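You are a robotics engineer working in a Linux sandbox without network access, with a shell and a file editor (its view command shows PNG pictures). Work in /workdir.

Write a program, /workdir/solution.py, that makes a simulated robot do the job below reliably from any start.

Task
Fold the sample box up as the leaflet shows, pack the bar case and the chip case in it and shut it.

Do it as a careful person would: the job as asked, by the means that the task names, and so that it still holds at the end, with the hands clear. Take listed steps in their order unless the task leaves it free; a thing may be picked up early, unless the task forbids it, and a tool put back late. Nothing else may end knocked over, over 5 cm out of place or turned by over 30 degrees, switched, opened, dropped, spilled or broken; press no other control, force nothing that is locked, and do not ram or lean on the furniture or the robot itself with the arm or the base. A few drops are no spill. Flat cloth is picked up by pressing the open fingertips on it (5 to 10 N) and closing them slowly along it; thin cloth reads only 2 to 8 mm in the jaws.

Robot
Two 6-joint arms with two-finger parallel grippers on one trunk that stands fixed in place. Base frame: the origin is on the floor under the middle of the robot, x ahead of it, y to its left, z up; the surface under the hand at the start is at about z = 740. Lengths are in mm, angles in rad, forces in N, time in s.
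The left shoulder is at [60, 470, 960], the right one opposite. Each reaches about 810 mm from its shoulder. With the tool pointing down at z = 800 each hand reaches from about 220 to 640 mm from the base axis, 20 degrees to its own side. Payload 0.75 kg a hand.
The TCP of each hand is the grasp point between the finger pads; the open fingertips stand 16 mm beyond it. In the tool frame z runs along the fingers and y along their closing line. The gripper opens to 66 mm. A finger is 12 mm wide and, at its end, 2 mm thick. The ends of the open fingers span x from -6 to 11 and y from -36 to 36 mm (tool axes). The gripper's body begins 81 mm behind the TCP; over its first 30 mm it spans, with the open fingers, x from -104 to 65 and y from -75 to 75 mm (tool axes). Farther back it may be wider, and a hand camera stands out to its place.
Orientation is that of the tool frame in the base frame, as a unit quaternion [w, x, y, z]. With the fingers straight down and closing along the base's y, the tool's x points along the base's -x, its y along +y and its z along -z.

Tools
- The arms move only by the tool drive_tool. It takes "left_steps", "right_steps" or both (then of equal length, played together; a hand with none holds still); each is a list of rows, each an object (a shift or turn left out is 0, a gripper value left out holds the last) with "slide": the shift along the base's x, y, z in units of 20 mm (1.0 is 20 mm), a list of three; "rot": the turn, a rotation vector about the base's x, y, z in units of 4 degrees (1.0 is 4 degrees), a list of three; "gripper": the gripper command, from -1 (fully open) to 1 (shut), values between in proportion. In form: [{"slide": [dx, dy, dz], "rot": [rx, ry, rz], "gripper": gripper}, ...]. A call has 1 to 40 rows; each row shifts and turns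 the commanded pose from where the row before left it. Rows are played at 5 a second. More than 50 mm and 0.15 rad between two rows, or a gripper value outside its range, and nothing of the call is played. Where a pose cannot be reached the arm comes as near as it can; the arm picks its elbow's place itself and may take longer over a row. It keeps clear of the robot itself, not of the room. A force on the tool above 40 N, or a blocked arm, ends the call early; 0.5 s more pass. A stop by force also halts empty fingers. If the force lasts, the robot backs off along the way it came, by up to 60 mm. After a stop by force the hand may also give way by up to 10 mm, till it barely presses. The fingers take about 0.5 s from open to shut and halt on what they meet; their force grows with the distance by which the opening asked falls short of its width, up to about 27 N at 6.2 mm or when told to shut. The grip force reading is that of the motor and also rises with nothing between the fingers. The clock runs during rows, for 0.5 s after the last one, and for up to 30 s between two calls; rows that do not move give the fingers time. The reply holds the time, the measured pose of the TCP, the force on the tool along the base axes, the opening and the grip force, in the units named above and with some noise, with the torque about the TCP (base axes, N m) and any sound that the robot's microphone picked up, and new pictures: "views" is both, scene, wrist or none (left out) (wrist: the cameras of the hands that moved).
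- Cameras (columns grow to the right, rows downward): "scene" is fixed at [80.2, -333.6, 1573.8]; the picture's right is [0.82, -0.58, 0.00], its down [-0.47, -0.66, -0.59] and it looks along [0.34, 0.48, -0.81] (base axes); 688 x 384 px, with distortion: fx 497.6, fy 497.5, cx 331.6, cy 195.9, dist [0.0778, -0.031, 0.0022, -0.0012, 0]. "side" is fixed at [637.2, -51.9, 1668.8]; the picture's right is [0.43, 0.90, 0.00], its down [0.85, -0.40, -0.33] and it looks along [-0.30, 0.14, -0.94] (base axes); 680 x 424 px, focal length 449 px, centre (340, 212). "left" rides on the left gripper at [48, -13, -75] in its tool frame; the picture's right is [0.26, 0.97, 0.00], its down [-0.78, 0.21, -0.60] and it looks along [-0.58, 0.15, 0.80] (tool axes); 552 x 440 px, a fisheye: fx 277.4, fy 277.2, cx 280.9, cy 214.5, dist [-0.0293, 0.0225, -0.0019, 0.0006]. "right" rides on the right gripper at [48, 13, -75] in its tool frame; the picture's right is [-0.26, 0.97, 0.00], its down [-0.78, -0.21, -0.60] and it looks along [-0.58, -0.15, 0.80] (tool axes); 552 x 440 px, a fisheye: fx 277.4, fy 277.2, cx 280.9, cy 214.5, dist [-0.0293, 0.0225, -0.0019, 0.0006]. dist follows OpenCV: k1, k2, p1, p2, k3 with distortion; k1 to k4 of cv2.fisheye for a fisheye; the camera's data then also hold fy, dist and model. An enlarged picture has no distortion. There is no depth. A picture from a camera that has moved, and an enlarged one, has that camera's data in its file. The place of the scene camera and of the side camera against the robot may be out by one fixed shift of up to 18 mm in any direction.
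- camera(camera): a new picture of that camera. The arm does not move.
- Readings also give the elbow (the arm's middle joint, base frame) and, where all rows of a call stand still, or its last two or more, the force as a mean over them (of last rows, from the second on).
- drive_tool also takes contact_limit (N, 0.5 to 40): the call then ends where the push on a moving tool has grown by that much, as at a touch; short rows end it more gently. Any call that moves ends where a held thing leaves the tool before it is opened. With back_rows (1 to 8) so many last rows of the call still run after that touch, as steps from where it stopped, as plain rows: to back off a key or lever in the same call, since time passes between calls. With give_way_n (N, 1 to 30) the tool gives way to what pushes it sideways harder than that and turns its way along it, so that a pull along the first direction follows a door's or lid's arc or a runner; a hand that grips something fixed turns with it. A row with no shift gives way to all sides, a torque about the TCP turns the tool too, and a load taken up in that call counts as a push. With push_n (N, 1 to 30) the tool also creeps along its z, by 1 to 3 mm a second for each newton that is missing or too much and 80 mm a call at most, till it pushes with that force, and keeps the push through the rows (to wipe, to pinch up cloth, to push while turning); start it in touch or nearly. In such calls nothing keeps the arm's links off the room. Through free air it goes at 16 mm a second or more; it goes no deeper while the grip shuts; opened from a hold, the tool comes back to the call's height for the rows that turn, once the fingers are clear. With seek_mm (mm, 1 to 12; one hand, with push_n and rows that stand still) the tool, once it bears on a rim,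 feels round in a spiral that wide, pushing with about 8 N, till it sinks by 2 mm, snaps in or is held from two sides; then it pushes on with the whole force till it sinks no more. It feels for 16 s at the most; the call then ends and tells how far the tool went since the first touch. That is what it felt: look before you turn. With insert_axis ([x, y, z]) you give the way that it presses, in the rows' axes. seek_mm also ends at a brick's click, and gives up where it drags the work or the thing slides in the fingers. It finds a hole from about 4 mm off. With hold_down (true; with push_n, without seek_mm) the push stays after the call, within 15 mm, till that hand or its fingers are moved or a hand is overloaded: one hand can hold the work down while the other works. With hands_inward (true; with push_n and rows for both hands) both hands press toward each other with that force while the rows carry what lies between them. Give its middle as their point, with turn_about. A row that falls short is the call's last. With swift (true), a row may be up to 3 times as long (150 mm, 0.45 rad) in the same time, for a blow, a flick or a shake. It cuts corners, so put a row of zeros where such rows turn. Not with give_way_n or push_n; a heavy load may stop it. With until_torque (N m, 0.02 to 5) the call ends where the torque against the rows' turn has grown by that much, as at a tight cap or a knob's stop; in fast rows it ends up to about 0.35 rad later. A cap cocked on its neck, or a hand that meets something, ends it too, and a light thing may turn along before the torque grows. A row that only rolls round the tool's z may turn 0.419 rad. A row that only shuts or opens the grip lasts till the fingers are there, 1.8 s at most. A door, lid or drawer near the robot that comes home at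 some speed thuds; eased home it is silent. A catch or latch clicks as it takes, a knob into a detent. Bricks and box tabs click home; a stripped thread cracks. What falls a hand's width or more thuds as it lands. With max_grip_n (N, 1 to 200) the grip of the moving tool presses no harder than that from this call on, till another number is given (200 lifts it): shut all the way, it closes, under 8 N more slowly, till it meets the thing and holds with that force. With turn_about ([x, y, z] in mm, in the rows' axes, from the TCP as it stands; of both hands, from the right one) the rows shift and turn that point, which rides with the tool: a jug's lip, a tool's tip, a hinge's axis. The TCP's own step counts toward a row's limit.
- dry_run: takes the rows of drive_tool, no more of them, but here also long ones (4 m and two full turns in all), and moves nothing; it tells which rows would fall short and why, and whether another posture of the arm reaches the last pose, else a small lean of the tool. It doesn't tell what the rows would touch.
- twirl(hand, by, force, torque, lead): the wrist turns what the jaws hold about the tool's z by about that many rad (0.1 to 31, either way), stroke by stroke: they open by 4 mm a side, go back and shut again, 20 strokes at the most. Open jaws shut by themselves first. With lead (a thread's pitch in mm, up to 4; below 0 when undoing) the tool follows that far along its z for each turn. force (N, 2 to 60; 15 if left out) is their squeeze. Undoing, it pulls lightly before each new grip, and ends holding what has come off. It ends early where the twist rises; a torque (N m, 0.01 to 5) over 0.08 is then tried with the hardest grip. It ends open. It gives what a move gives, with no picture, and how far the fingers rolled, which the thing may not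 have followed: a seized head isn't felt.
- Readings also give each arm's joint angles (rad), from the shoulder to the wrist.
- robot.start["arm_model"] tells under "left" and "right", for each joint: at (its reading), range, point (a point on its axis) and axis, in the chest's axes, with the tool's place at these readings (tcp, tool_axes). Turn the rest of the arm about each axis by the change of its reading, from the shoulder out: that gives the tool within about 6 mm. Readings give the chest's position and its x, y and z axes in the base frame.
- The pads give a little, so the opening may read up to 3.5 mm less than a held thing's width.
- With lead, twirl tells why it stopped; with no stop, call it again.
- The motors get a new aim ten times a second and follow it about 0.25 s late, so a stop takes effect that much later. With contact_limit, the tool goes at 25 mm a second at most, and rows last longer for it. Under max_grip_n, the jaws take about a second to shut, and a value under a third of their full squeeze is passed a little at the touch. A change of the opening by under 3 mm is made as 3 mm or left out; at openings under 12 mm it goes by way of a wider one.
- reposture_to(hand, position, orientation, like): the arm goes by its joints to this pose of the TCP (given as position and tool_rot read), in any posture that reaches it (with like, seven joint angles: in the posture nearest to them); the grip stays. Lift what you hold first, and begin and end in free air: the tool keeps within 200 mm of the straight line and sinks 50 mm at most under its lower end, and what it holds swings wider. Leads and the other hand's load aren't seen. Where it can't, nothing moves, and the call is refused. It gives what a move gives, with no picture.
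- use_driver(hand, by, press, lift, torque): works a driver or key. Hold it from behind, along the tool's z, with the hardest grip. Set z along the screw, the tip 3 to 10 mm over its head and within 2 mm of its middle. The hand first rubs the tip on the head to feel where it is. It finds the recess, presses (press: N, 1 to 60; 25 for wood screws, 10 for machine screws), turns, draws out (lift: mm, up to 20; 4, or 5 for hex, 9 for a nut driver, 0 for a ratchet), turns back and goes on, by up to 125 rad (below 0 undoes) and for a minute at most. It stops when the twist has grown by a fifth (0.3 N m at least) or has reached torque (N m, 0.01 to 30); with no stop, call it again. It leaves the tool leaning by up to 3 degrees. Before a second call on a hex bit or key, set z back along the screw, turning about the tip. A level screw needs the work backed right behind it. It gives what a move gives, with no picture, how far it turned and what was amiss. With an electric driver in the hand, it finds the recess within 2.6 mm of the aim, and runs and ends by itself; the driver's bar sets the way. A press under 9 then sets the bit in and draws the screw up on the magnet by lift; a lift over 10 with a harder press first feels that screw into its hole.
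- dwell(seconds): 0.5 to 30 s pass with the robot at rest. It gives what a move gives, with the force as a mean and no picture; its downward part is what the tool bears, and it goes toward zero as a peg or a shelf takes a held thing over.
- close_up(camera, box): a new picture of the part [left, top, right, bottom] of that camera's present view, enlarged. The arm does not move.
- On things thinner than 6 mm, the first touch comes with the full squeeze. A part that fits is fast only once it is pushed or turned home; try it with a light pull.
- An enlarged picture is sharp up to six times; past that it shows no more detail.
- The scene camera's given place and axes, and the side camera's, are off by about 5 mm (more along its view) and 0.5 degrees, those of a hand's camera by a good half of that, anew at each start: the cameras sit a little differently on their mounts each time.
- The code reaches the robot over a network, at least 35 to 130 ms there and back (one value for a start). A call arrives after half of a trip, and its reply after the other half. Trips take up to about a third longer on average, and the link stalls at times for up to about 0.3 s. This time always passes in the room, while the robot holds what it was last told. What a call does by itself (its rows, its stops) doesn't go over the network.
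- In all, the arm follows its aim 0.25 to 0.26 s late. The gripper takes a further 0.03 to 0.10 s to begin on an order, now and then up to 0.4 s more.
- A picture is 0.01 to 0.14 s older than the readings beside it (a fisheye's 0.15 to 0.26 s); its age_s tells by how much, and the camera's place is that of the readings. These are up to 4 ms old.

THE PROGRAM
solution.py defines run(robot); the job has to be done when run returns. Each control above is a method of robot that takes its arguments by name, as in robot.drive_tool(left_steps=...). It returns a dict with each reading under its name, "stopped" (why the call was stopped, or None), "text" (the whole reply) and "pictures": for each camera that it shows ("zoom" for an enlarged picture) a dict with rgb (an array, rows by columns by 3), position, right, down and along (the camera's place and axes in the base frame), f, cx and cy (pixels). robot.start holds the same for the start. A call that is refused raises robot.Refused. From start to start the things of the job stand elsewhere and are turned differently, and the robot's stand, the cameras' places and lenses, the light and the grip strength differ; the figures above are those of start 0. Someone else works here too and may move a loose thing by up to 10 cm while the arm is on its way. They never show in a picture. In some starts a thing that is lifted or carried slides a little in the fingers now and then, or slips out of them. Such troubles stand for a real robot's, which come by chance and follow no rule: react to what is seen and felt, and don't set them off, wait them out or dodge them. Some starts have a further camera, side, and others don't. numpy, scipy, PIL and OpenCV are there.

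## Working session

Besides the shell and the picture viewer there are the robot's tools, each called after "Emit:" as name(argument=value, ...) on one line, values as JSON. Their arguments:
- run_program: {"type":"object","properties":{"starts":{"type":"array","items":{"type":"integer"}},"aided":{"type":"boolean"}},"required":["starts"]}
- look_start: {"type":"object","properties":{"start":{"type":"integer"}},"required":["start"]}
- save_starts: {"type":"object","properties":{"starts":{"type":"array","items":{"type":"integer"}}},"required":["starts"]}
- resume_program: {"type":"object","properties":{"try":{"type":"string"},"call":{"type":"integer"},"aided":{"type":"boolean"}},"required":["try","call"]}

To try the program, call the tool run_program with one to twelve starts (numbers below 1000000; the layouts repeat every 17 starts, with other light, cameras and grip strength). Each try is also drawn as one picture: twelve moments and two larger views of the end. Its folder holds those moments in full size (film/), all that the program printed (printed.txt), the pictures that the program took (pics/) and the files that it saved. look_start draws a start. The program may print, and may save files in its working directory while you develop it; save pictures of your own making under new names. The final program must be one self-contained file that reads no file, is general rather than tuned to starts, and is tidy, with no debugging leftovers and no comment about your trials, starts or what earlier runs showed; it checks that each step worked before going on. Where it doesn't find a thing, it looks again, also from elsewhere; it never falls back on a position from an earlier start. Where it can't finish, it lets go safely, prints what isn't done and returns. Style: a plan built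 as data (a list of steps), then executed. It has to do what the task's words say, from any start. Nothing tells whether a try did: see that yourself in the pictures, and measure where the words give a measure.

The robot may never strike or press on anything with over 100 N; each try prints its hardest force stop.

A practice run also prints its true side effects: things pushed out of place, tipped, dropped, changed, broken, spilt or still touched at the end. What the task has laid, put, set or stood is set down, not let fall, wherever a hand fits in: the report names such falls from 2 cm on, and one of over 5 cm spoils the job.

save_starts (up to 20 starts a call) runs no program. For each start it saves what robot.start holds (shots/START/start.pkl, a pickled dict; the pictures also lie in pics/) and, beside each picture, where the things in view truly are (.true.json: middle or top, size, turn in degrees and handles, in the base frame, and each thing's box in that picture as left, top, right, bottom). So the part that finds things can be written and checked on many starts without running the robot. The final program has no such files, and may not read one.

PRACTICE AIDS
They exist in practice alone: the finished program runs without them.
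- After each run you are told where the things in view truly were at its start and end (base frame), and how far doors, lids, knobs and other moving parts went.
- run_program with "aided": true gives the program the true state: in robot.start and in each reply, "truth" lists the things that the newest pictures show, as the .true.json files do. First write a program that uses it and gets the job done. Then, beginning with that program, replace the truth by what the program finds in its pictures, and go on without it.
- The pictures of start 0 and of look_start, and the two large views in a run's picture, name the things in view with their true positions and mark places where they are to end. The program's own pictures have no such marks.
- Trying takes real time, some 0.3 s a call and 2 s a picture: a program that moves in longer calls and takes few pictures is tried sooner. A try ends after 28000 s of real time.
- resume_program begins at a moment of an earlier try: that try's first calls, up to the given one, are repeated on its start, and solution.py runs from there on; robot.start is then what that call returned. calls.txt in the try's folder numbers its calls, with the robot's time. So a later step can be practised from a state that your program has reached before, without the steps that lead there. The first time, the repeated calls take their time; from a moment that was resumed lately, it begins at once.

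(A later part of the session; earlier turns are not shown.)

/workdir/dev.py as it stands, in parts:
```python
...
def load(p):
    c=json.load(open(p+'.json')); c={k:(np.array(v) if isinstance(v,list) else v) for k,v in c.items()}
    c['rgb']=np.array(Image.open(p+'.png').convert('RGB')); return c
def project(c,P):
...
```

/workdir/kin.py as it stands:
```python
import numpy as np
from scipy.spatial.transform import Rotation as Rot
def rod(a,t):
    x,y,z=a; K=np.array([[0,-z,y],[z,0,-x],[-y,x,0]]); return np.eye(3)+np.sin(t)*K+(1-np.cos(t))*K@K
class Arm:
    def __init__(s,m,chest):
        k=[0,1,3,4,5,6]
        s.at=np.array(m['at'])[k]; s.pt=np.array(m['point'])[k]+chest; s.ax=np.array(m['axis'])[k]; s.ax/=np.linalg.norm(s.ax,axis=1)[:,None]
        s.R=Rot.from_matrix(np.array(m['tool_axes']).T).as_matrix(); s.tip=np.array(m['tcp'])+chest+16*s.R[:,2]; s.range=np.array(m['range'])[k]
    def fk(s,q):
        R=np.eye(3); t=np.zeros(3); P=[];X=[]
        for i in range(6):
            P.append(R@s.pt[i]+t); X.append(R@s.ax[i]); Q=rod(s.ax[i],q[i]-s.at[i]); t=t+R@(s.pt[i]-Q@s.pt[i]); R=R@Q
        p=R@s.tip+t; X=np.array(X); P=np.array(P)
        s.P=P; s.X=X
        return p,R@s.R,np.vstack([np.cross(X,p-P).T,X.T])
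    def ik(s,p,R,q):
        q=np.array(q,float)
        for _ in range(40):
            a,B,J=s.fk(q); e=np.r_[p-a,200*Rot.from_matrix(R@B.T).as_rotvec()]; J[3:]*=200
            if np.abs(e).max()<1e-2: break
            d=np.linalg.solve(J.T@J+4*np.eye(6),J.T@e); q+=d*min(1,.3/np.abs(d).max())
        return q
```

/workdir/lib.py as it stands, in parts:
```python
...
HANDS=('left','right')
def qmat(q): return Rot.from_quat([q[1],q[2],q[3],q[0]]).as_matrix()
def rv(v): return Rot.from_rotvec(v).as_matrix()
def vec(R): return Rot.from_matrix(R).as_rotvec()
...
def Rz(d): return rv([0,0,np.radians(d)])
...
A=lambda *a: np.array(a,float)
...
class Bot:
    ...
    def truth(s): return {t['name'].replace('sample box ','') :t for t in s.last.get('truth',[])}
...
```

View /workdir/a.png

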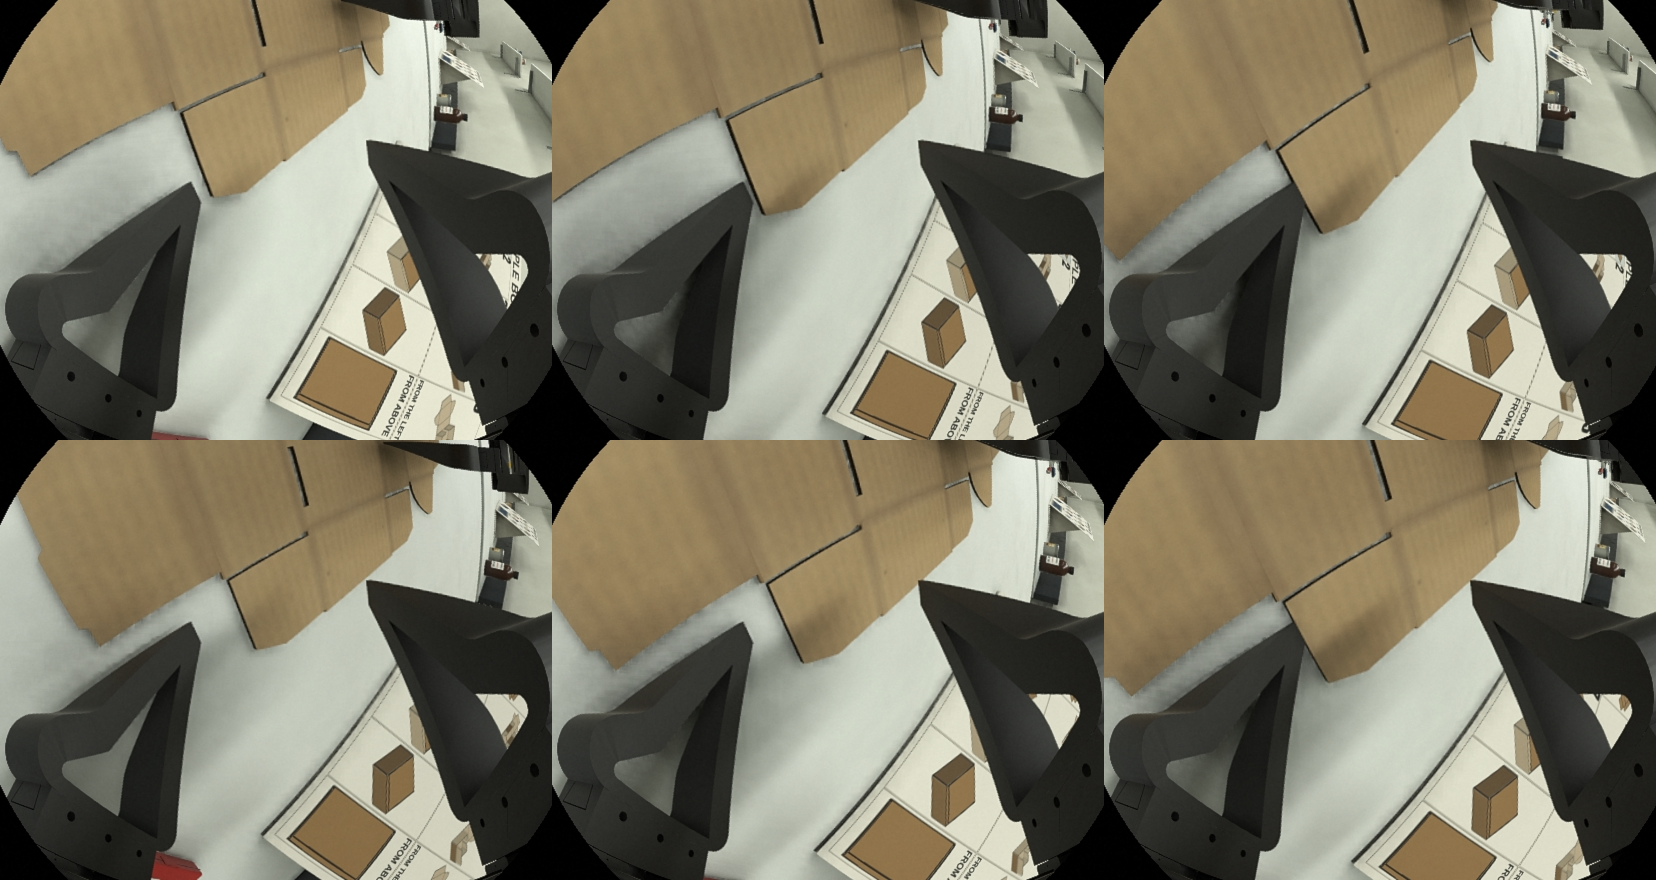

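```bash
cd /workdir
cat > vis.py <<'E'
import numpy as np, cv2
from kin import rod
from dev import project
from scipy.spatial.transform import Rotation as Rot
def mirror(P): return [(-u,v) for u,v in P[::-1]]
def flip(P): return [(u,-v) for u,v in P[::-1]]
def sym(P): return P+mirror(P)
EAR=[(74.5,53.3),(128,53.3),(128,93),(118,113),(74.5,113)]
SIDE=[(71.5,-53.3),(129.5,-53.3),(129.5,53.3),(71.5,53.3)]
WING=[(66.7,121),(76,123),(87,130),(98,144),(108,160),(117,176),(117,191),(66.7,211)]
PANELS={ # parent, hinge point, outward direction, outline
 'base':(None,(0,0),(0,1),sym([(71.5,-56.5),(71.5,56.5)])),
 'rs':('base',(71.5,0),(1,0),SIDE),'ls':('base',(-71.5,0),(-1,0),mirror(SIDE)),
 'rbe':('rs',(0,53.3),(0,1),EAR),'rfe':('rs',(0,-53.3),(0,-1),flip(EAR)),
 'lbe':('ls',(0,53.3),(0,1),mirror(EAR)),'lfe':('ls',(0,-53.3),(0,-1),flip(mirror(EAR))),
 'fw':('base',(0,-56.5),(0,-1),sym([(72,-114.3),(72,-56.5)])),
 'wt':('fw',(0,-114.3),(0,-1),sym([(68.5,-121.2),(68.5,-114.3)])),
 'iw':('wt',(0,-121.2),(0,-1),sym([(21,-177.5),(23,-180.3),(55,-180.3),(57,-177.5),(66,-177.5),(68.5,-121.2)])),
 'bw':('base',(0,56.5),(0,1),sym([(71.5,56.5),(71.5,114.6)])),
 'lid':('bw',(0,114.6),(0,1),sym([(67.5,114.6),(67.5,217.4)])),
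 'rlw':('lid',(66.7,0),(1,0),WING),'llw':('lid',(-66.7,0),(-1,0),mirror(WING)),
 'lf':('lid',(0,217.4),(0,1),sym([(62,217.4),(50.5,267.5)]))}
HALF=1.5
def fold(ang):
    """panel -> (R,t): flat coordinates (u,v,w about mid plane) to box frame (z=0 table)"""
    T={}
    for n,(par,h,d,_) in PANELS.items():
        if par is None: T[n]=(np.eye(3),np.array([0,0,HALF])); continue
        Q=rod((d[1],-d[0],0),np.radians(ang.get(n,0))); h=np.array([*h,0.]); R,t=T[par]
        T[n]=(R@Q,t+R@(h-Q@h))
    return T
def inside(poly,q):
    poly=np.asarray(poly,float); a=poly; b=np.roll(poly,-1,0); x,y=q[...,0,None],q[...,1,None]
    with np.errstate(divide='ignore',invalid='ignore'):
        c=((a[:,1]>y)!=(b[:,1]>y))&(x<(b[:,0]-a[:,0])*(y-a[:,1])/(b[:,1]-a[:,1])+a[:,0])
    return c.sum(-1)%2==1
def rim(step=5):
    """sample points of the flat blank's outline: panel, point, tangent, outward normal"""
    out=[]
    for n,(_,_,_,P) in PANELS.items():
        P=np.array(P,float)
        for a,b in zip(P,np.roll(P,-1,0)):
            L=np.linalg.norm(b-a)
            if L<8: continue
            t=(b-a)/L; nn=np.array([t[1],-t[0]]); m=max(1,int((L-4)/step))
            for s in 2+(np.arange(m)+.5)*(L-4)/m:
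                p=a+s*t
                free=not any(inside(Q,p+nn*k) for _,_,_,Q in PANELS.values() for k in(1.5,5))
                out.append((n,np.r_[p,0],np.r_[t,0],np.r_[nn,0],free))
    return out
RIM=rim()
def cardness(rgb):
    f=rgb.astype(np.float32); L=f.sum(-1); r=np.log((f[...,0]+2)/(f[...,2]+2))
    m=L>np.percentile(L,60); k=np.exp(np.percentile(r[m],15))
    return f[...,0]-k*f[...,2]
def camR(c): return np.column_stack([c['right'],c['down'],c['along']])
def with_pose(c,p,R): return dict(c,position=p,right=R[:,0],down=R[:,1],along=R[:,2])
def fit_flat(c,p,R,sig=(10,.07),ranges=(40,30,20,12,8,5,4,3,3),dbg=None):
    """camera pose (p,R) in the box frame refined on the outline"""
    C=cv2.GaussianBlur(cardness(c['rgb']),(0,0),.7); H,W=C.shape
    Lum=cv2.GaussianBlur(c['rgb'].astype(np.float32).sum(-1),(0,0),.7)
    E=[e for e in RIM if e[4]]; P0=np.array([e[1] for e in E]); T=np.array([e[2] for e in E]); N=np.array([e[3] for e in E])
    x=np.zeros(6); pr=np.r_[[1/sig[0]]*3,[1/sig[1]]*3]
    cam=lambda x: with_pose(c,p+x[:3],Rot.from_rotvec(x[3:]).as_matrix()@R)
    for rg in ranges:
        k=cam(x); facing=((k['position']-P0)*N).sum(1)>0
        P=P0+np.array([0,0,1.])*np.where(facing,2.2,3)[:,None]
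        q=project(k,P); t=project(k,P+T)-q; t/=np.linalg.norm(t,axis=1)[:,None]; n=np.c_[t[:,1],-t[:,0]]
        n*=np.sign(((project(k,P+N)-q)*n).sum(1))[:,None]
        ok=(q>3).all(1)&(q[:,0]<W-4)&(q[:,1]<H-4)&((P-k['position'])@k['along']>10)
        s=np.arange(-rg-3,rg+3.01,.5); G=(q[:,None]+n[:,None]*s[None,:,None]).astype(np.float32)
        S=cv2.remap(C,G[...,0],G[...,1],cv2.INTER_LINEAR,borderMode=cv2.BORDER_REPLICATE); B=cv2.remap(Lum,G[...,0],G[...,1],cv2.INTER_LINEAR,borderMode=cv2.BORDER_REPLICATE)
        g=S[:,4:-8]-S[:,8:-4]; ins=S[:,:-12]; out=S[:,12:]
        good=(ins>.05*B[:,:-12]+3)&(out<.5*ins)&(B[:,12:]>.6*B[:,:-12])
        sc=np.where(good,g,0)*(1-.5*(s[6:-6]/rg)**2); i=sc.argmax(1); ar=np.arange(len(i)); ok&=sc[ar,i]>3
        i=np.clip(i,1,g.shape[1]-2); a,b,d=g[ar,i-1],g[ar,i],g[ar,i+1]; off=s[6:-6][i]+.5*np.clip(.5*(a-d)/np.minimum(a-2*b+d,-1e-6),-1,1)
        J=np.stack([((project(cam(x+e*h),P)-q)*n).sum(1)/h for e,h in zip(np.eye(6),[.1]*3+[1e-3]*3)],1)
        dx=np.zeros(6)
        for it in range(6):
            r=off-J@dx; w=ok*np.where(facing,.5,1)/(1+(r/max(.6,rg/(3+it)))**2)**2/max(1,rg/4)**2
            Hs=J.T@(J*w[:,None])+np.diag(pr**2); dx=np.linalg.solve(Hs,J.T@(w*off)-pr**2*x)
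        x+=dx
    r=off-J@dx; inl=ok&(abs(r)<1.5); k=cam(x)
    if dbg is not None:
        im=cv2.resize(c['rgb'],None,fx=2,fy=2,interpolation=cv2.INTER_CUBIC)
        for qq,o in zip(project(k,P),inl):
            if np.abs(qq).max()<2000: cv2.circle(im,(int(qq[0]*2+1),int(qq[1]*2+1)),2,(0,255,0) if o else (255,0,0),-1)
        dbg.append(im)
    return k['position'],camR(k),inl.sum(),np.sqrt(np.mean(r[inl]**2)) if inl.any() else 9,np.linalg.inv(Hs)
E
cat > t.py <<'E'
from dev import *
from vis import *
from lib import *
import pickle,time
dbg=[]
for s in range(17):
    T=truth(s); b=T['sample box']; o=A(*b['centre'][:2],740); Q=Rz(b['yaw'])
    st=pickle.load(open(f'shots/{s}/start.pkl','rb')); out=[]
    for h in('left','side','scene'):
        c=st['pictures'][h]; p0=Q.T@(c['position']-o); R0=Q.T@camR(c)
        p,R,n,rms,cov=fit_flat(c,p0,R0,sig=(10,.07) if h=='left' else (15,.01),dbg=dbg if h=='left' else None)
        out.append(f"{h} n{n} {rms:.2f} dp{Q@(p-p0)} dr{np.degrees(Q@vec(R@R0.T))}")
    print(s,*out)
Image.fromarray(np.vstack([np.hstack([d[:560] for d in dbg[i:i+2]]) for i in(0,6)])).save('a.png')
E
time python3 t.py
```

```text
0 left n186 0.24 dp[ 0.1  3.3 -3.8] dr[ 2.5 -1.9 -4.1] side n230 0.19 dp[ 4.9  3.5 -4.3] dr[-0.3  0.2 -0.1] scene n175 0.22 dp[ 0.3  1.8 -6.1] dr[-0.4 -0.4 -0. ]
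1 left n145 0.27 dp[ 3.1  6.1 -1.9] dr[-1.1  1.9  2.6] side n125 0.45 dp[  1.3  -1.1 -12.6] dr[-0.  -0.   0.5] scene n166 0.33 dp[ 1.3  2.6 -9. ] dr[-0.3  0.1  0.5]
2 left n189 0.25 dp[-3.3 -1.2 -1.1] dr[-0.8 -1.   2. ] side n175 0.34 dp[-0.1  3.8 -9.9] dr[-0.3 -0.1  0.1] scene n176 0.21 dp[  0.8  -5.3 -11.7] dr[ 0.1 -0.1 -0.4]
3 left n132 0.25 dp[-0.8 -2.3  0.8] dr[ 0.5 -2.8  4.6] side n148 0.25 dp[-3.2 -3.3 -2.7] dr[-0.  -0.1 -0. ] scene n140 0.15 dp[-2.6 -0.6 -4.9] dr[-0.3  0.   0.2]
4 left n124 0.26 dp[ 4.   3.8 -7.7] dr[ 0.3 -1.5  0.3] side n185 0.27 dp[ -3.6  -3.6 -10.1] dr[ 0.  -0.   0.2] scene n182 0.26 dp[ -3.5  -0.9 -13.6] dr[ 0.  -0.2  0.2]
5 left n216 0.31 dp[-2.6  0.4  1.3] dr[ 0.4 -0.9 -3.4] side n195 0.29 dp[ 1.   1.6 -8.5] dr[-0.1 -0.1 -0.1] scene n124 0.29 dp[ -1.4  -8.6 -12.6] dr[-0.1  0.3  0.5]
6 left n144 0.46 dp[-4.5  1.7  6.6] dr[-2.2  0.2 -0.4] side n118 0.27 dp[ -2.4  -1.3 -16.6] dr[ 0.   0.1 -0.6] scene n191 0.41 dp[  5.7   0.8 -14.4] dr[ 0.3  0.3 -0.3]
7 left n163 0.29 dp[-2.3  3.7 -3.3] dr[-0.  -0.  -4.1] side n162 0.24 dp[ -2.6   0.3 -11.6] dr[ 0.1 -0.   0.1] scene n215 0.27 dp[  0.4  -2.6 -15.3] dr[ 0.2  0.2 -0.6]
8 left n167 0.25 dp[-6.1  0.5 -0.6] dr[-0.3 -2.1 -2.5] side n146 0.34 dp[ -1.9  -3.5 -11.3] dr[-0.2  0.1 -0.2] scene n191 0.28 dp[  1.5  -1.6 -13.9] dr[ 0.3 -0.2 -0.2]
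9 left n124 0.25 dp[-6.1  2.5  5. ] dr[-1.4 -0.7 -1.7] side n126 0.30 dp[ -2.7  -2.4 -12.1] dr[-0.1  0.   0.4] scene n148 0.31 dp[ 6.  -1.  -5.2] dr[-0.7 -0.   0.3]
10 left n184 0.23 dp[-2.3  5.8  5.2] dr[ 5.1 -0.5 -4.4] side n217 0.28 dp[ -2.9  -0.5 -12.9] dr[ 0.1  0.2 -0.1] scene n211 0.24 dp[-0.6 -8.  -6.9] dr[-0.2  0.2 -0.2]
11 left n200 0.26 dp[-10.2  -6.    0.9] dr[-0.3 -2.8  3. ] side n218 0.20 dp[  0.6   3.2 -12.1] dr[-0.   0.1 -0.4] scene n204 0.19 dp[ -1.1  -3.1 -11.9] dr[-0.5 -0.4 -0.5]
12 left n184 0.26 dp[-2.8  6.3  3.6] dr[-2.8  2.9 -2. ] side n193 0.22 dp[ -0.5  -3.7 -12.3] dr[-0.   0.  -0.4] scene n230 0.23 dp[-1.  7. -9.] dr[ 0.2  0.1 -0.4]
13 left n225 0.25 dp[-9.4  0.5 -0.2] dr[ 0.5 -3.  -2.2] side n218 0.25 dp[  0.2   4.3 -12.5] dr[ 0.   0.1 -0.3] scene n215 0.23 dp[-4.7  3.1 -7.6] dr[-0.6  0.1 -0.2]
14 left n143 0.21 dp[-6.1 -6.4 -0.9] dr[-0.  -2.7  0.6] side n188 0.22 dp[-0.6 -1.2 -8.1] dr[-0.2 -0.1  0.3] scene n219 0.31 dp[-6.2  3.4 -6.8] dr[-0.1 -0.2  0.4]
15 left n204 0.31 dp[-2.4 -3.1  1.1] dr[ 0.7 -1.2  1. ] side n197 0.39 dp[-1.2 -0.4 -4.5] dr[-0.3 -0.1  0.1] scene n228 0.29 dp[ -1.2  -5.4 -13.6] dr[0.1 0.1 0.7]
16 left n196 0.22 dp[-2.7  2.6 -2.9] dr[ 0.6 -1.3 -0.8] side n215 0.20 dp[  3.6   8.9 -11.2] dr[-0.  -0.2 -0.1] scene n229 0.24 dp[ -1.8  -4.6 -10.6] dr[-0.1  0.2 -0.4]
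real	0m2.712s
user	0m2.659s
sys	0m0.180s
```

View /workdir/a.png

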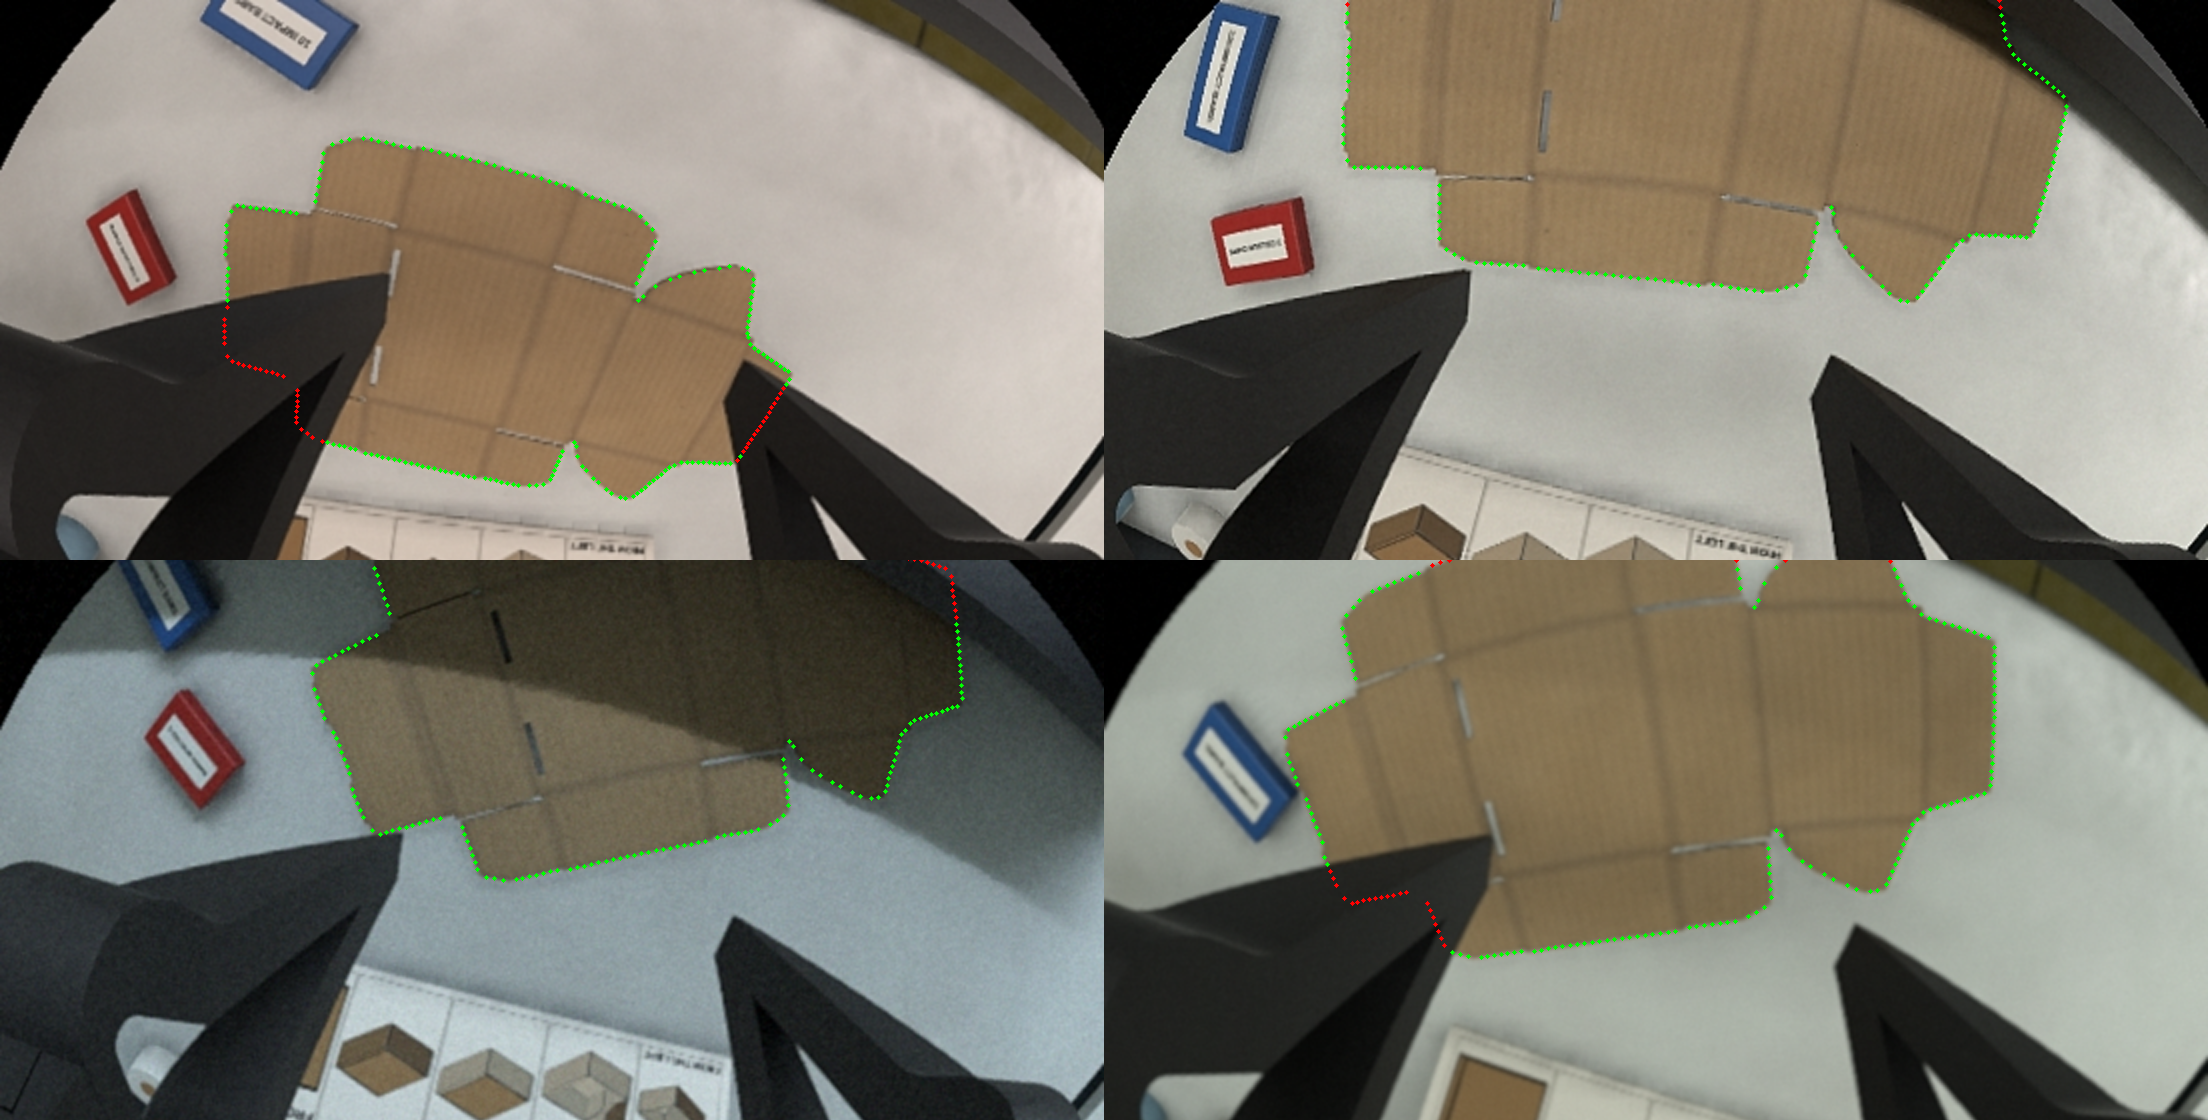

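```bash
cd /workdir
cat >> vis.py <<'E'
FINGER=np.array([-4.5,6.,.38,.21,0.,.08,1.3,.43,16.])  # x0,x1,slopes, inner offset, inner slope, thickness, outer slope, end
def finger(width,sg,f=FINGER,L=45):
    """eight corners in the tool frame: 4 at the tip then 4 higher"""
    return np.array([(x,sg*(width/2+y),f[8]-l) for l in(0,L) for x,y in((f[0]-f[2]*l,f[4]+f[5]*l),(f[1]+f[3]*l,f[4]+f[5]*l),(f[1]+f[3]*l,f[4]+f[6]+f[7]*l),(f[0]-f[2]*l,f[4]+f[6]+f[7]*l))])
def finger_rim(width,eye,f=FINGER):
    P=[];T=[];N=[];Wt=[]
    for sg in(1,-1):
        V=finger(width,sg,f); mid=V.mean(0)
        def nrm(i):
            n=np.cross(V[i[1]]-V[i[0]],V[i[2]]-V[i[0]]); n/=np.linalg.norm(n); return n*np.sign(n@(V[i[0]]-mid))
        side=[nrm((i,(i+1)%4,i+4)) for i in range(4)]; end=nrm((0,1,2))
        for a,b,n1,n2,m in [(i,i+4,side[i-1],side[i],20) for i in range(4)]+[(i,(i+1)%4,side[i],end,8) for i in(0,2)]:
            if (n1@(eye-V[a]))*(n2@(eye-V[a]))<0:
                for s in np.linspace(.15,.85,m) if m==8 else np.linspace(.05,1,m):
                    P.append(V[a]+s*(V[b]-V[a])); T.append((V[b]-V[a])/np.linalg.norm(V[b]-V[a])); N.append(n1+n2)
    return np.array(P),np.array(T),np.array(N)
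def fit_fingers(c,p,R,width,f=FINGER,dbg=None):
    """camera pose (p,R) in the tool frame refined on the fingers' outline"""
    Lum=cv2.GaussianBlur(c['rgb'].astype(np.float32).max(-1),(0,0),.6); x=np.zeros(6); pr=np.r_[[1/3]*3,[1/.005]*3]
    cam=lambda x: with_pose(c,p+x[:3],Rot.from_rotvec(x[3:]).as_matrix()@R)
    P,T,N=finger_rim(width,p,f)
    for rg in(18,12,6,3,2):
        k=cam(x); q=project(k,P); t=project(k,P+T*.1)-q; t/=np.linalg.norm(t,axis=1)[:,None]; n=np.c_[t[:,1],-t[:,0]]
        n*=np.sign(((project(k,P+N*.1)-q)*n).sum(1))[:,None]
        s=np.arange(-rg-3,rg+3.01,.5); G=(q[:,None]+n[:,None]*s[None,:,None]).astype(np.float32)
        S=cv2.remap(Lum,G[...,0],G[...,1],cv2.INTER_LINEAR,borderMode=cv2.BORDER_REPLICATE)
        g=S[:,8:-4]-S[:,4:-8]; sc=np.where(S[:,12:]>1.7*S[:,:-12],g,0)*(1-.5*(s[6:-6]/rg)**2); i=sc.argmax(1); ar=np.arange(len(i)); ok=sc[ar,i]>10
        i=np.clip(i,1,g.shape[1]-2); a,b,d=g[ar,i-1],g[ar,i],g[ar,i+1]; off=s[6:-6][i]+.5*np.clip(.5*(a-d)/np.minimum(a-2*b+d,-1e-6),-1,1)
        J=np.stack([((project(cam(x+e*h),P)-q)*n).sum(1)/h for e,h in zip(np.eye(6),[.1]*3+[1e-3]*3)],1); dx=np.zeros(6)
        for it in range(6):
            r=off-J@dx; w=ok/(1+(r/max(.7,rg/(2+it)))**2)**2/max(1,rg/3)**2
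            dx=np.linalg.solve(J.T@(J*w[:,None])+np.diag(pr**2),J.T@(w*off)-pr**2*x)
        x+=dx
    r=off-J@dx; inl=ok&(abs(r)<1.5); k=cam(x)
    if dbg is not None: dbg.append((c,p,R,q+n*off[:,None],n,ok,x,r))
    return k['position'],camR(k),inl.sum(),np.sqrt(np.mean(r[inl]**2))
E
cat > t.py <<'E'
from dev import *
from vis import *
from lib import *
import pickle,time
np.set_printoptions(precision=3)
D=[]
for s in range(17):
    st=pickle.load(open(f'shots/{s}/start.pkl','rb'))
    for h in HANDS:
        c=st['pictures'][h]; Rt=qmat(st[h+'_tool_rot']); D.append((c,Rt.T@(c['position']-st[h+'_position']),Rt.T@camR(c),st[h+'_width']))
for k in(0,1):
    print(np.mean([d[1] for d in D[k::2]],0),np.std([d[1] for d in D[k::2]],0),np.round(np.mean([d[2] for d in D[k::2]],0),4).tolist())
f=FINGER.copy(); free=[0,1,2,3,5,6,7,4]
for it in range(8):
    dbg=[]; res=[fit_fingers(*d,f=f,dbg=dbg) for d in D]
    H=np.zeros((len(free),)*2); g=np.zeros(len(free))
    for (c,p,R,q,n,ok,x,r),d in zip(dbg,D):
        def fun(f,x): return ((project(with_pose(c,p+x[:3],rv(x[3:])@R),finger_rim(d[3],p,f)[0])-q)*n).sum(1)
        r=fun(f,x); Jf=np.stack([(fun(f+np.eye(9)[i]*1e-4,x)-r)/1e-4 for i in free],1); Jx=np.stack([(fun(f,x+e*1e-4)-r)/1e-4 for e in np.eye(6)],1)
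        w=ok/(1+(r/(3 if it<3 else 1))**2); pr=np.r_[[1/2.5]*3,[1/.005]*3]**2
        Hxx=Jx.T@(Jx*w[:,None])+np.diag(pr); Hfx=Jf.T@(Jx*w[:,None]); gx=Jx.T@(w*r)+pr*x
        H+=Jf.T@(Jf*w[:,None])-Hfx@np.linalg.solve(Hxx,Hfx.T); g+=Jf.T@(w*r)-Hfx@np.linalg.solve(Hxx,gx)
    pf=1/np.array([3,3,.1,.1,.05,.5,.05,1])**2
    f[free]-=np.linalg.solve(H+np.diag(pf),g+pf*(f-FINGER)[free])
    X=np.array([d[6] for d in dbg]); print(f,np.mean([r[2] for r in res]).round(),np.mean([r[3] for r in res]).round(2),X.mean(0)[:3],X.std(0))
print([r[2] for r in res])
ims=[]
for (c,p,R,q,n,ok,x,r),d in list(zip(dbg,D))[10:14]:
    im=cv2.resize(c['rgb'],None,fx=2,fy=2)
    for qq in project(with_pose(c,p+x[:3],rv(x[3:])@R),finger_rim(d[3],p,f)[0]): cv2.circle(im,(int(qq[0]*2+1),int(qq[1]*2+1)),2,(0,255,0),-1)
    ims.append(im[220:620,150:950])
Image.fromarray(np.vstack([np.hstack(ims[:2]),np.hstack(ims[2:])])).save('a.png')
E
time python3 t.py
```

```text
[ 48.022 -12.879 -74.489] [0.678 0.851 0.147] [[0.2562, -0.7758, -0.5766], [0.9666, 0.2054, 0.153], [-0.0003, -0.5966, 0.8025]]
[ 48.212  12.85  -76.069] [0.255 0.214 0.211] [[-0.2562, -0.7759, -0.5765], [0.9666, -0.2053, -0.1533], [0.0006, -0.5965, 0.8026]]
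[-2.052  7.885  0.367  0.211  0.184  0.092  1.712  0.397 16.   ] 66.0 0.55 [-2.22   0.211  1.915] [1.903 2.074 1.941 0.001 0.001 0.002]
[-1.833  8.003  0.347  0.208  0.048  0.093  1.891  0.407 16.   ] 93.0 0.41 [-0.294  0.379  0.199] [2.572 1.929 3.191 0.002 0.002 0.003]
[-1.821  8.009  0.346  0.208  0.043  0.092  1.881  0.406 16.   ] 94.0 0.18 [-0.1    0.251  0.161] [2.628 1.928 3.304 0.002 0.002 0.003]
[-1.824  8.011  0.345  0.208  0.045  0.092  1.874  0.406 16.   ] 94.0 0.18 [-0.1    0.25   0.165] [2.626 1.928 3.303 0.002 0.002 0.003]
[-1.823  8.013  0.346  0.208  0.045  0.092  1.866  0.407 16.   ] 94.0 0.17 [-0.096  0.25   0.161] [2.624 1.927 3.302 0.002 0.002 0.003]
[-1.823  8.014  0.346  0.208  0.045  0.092  1.863  0.407 16.   ] 94.0 0.18 [-0.099  0.253  0.159] [2.627 1.927 3.302 0.002 0.002 0.003]
[-1.824  8.014  0.345  0.208  0.045  0.092  1.858  0.407 16.   ] 94.0 0.17 [-0.098  0.252  0.163] [2.626 1.928 3.302 0.002 0.002 0.003]
[-1.825  8.015  0.345  0.208  0.045  0.092  1.857  0.407 16.   ] 94.0 0.17 [-0.097  0.251  0.158] [2.627 1.929 3.302 0.002 0.002 0.003]
[np.int64(95), np.int64(92), np.int64(96), np.int64(95), np.int64(96), np.int64(96), np.int64(96), np.int64(96), np.int64(93), np.int64(96), np.int64(96), np.int64(92), np.int64(95), np.int64(95), np.int64(96), np.int64(96), np.int64(96), np.int64(92), np.int64(94), np.int64(94), np.int64(96), np.int64(96), np.int64(96), np.int64(94), np.int64(96), np.int64(94), np.int64(96), np.int64(96), np.int64(95), np.int64(96), np.int64(96), np.int64(94), np.int64(94), np.int64(46)]
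real	0m7.817s
user	0m7.966s
sys	0m0.048s
```

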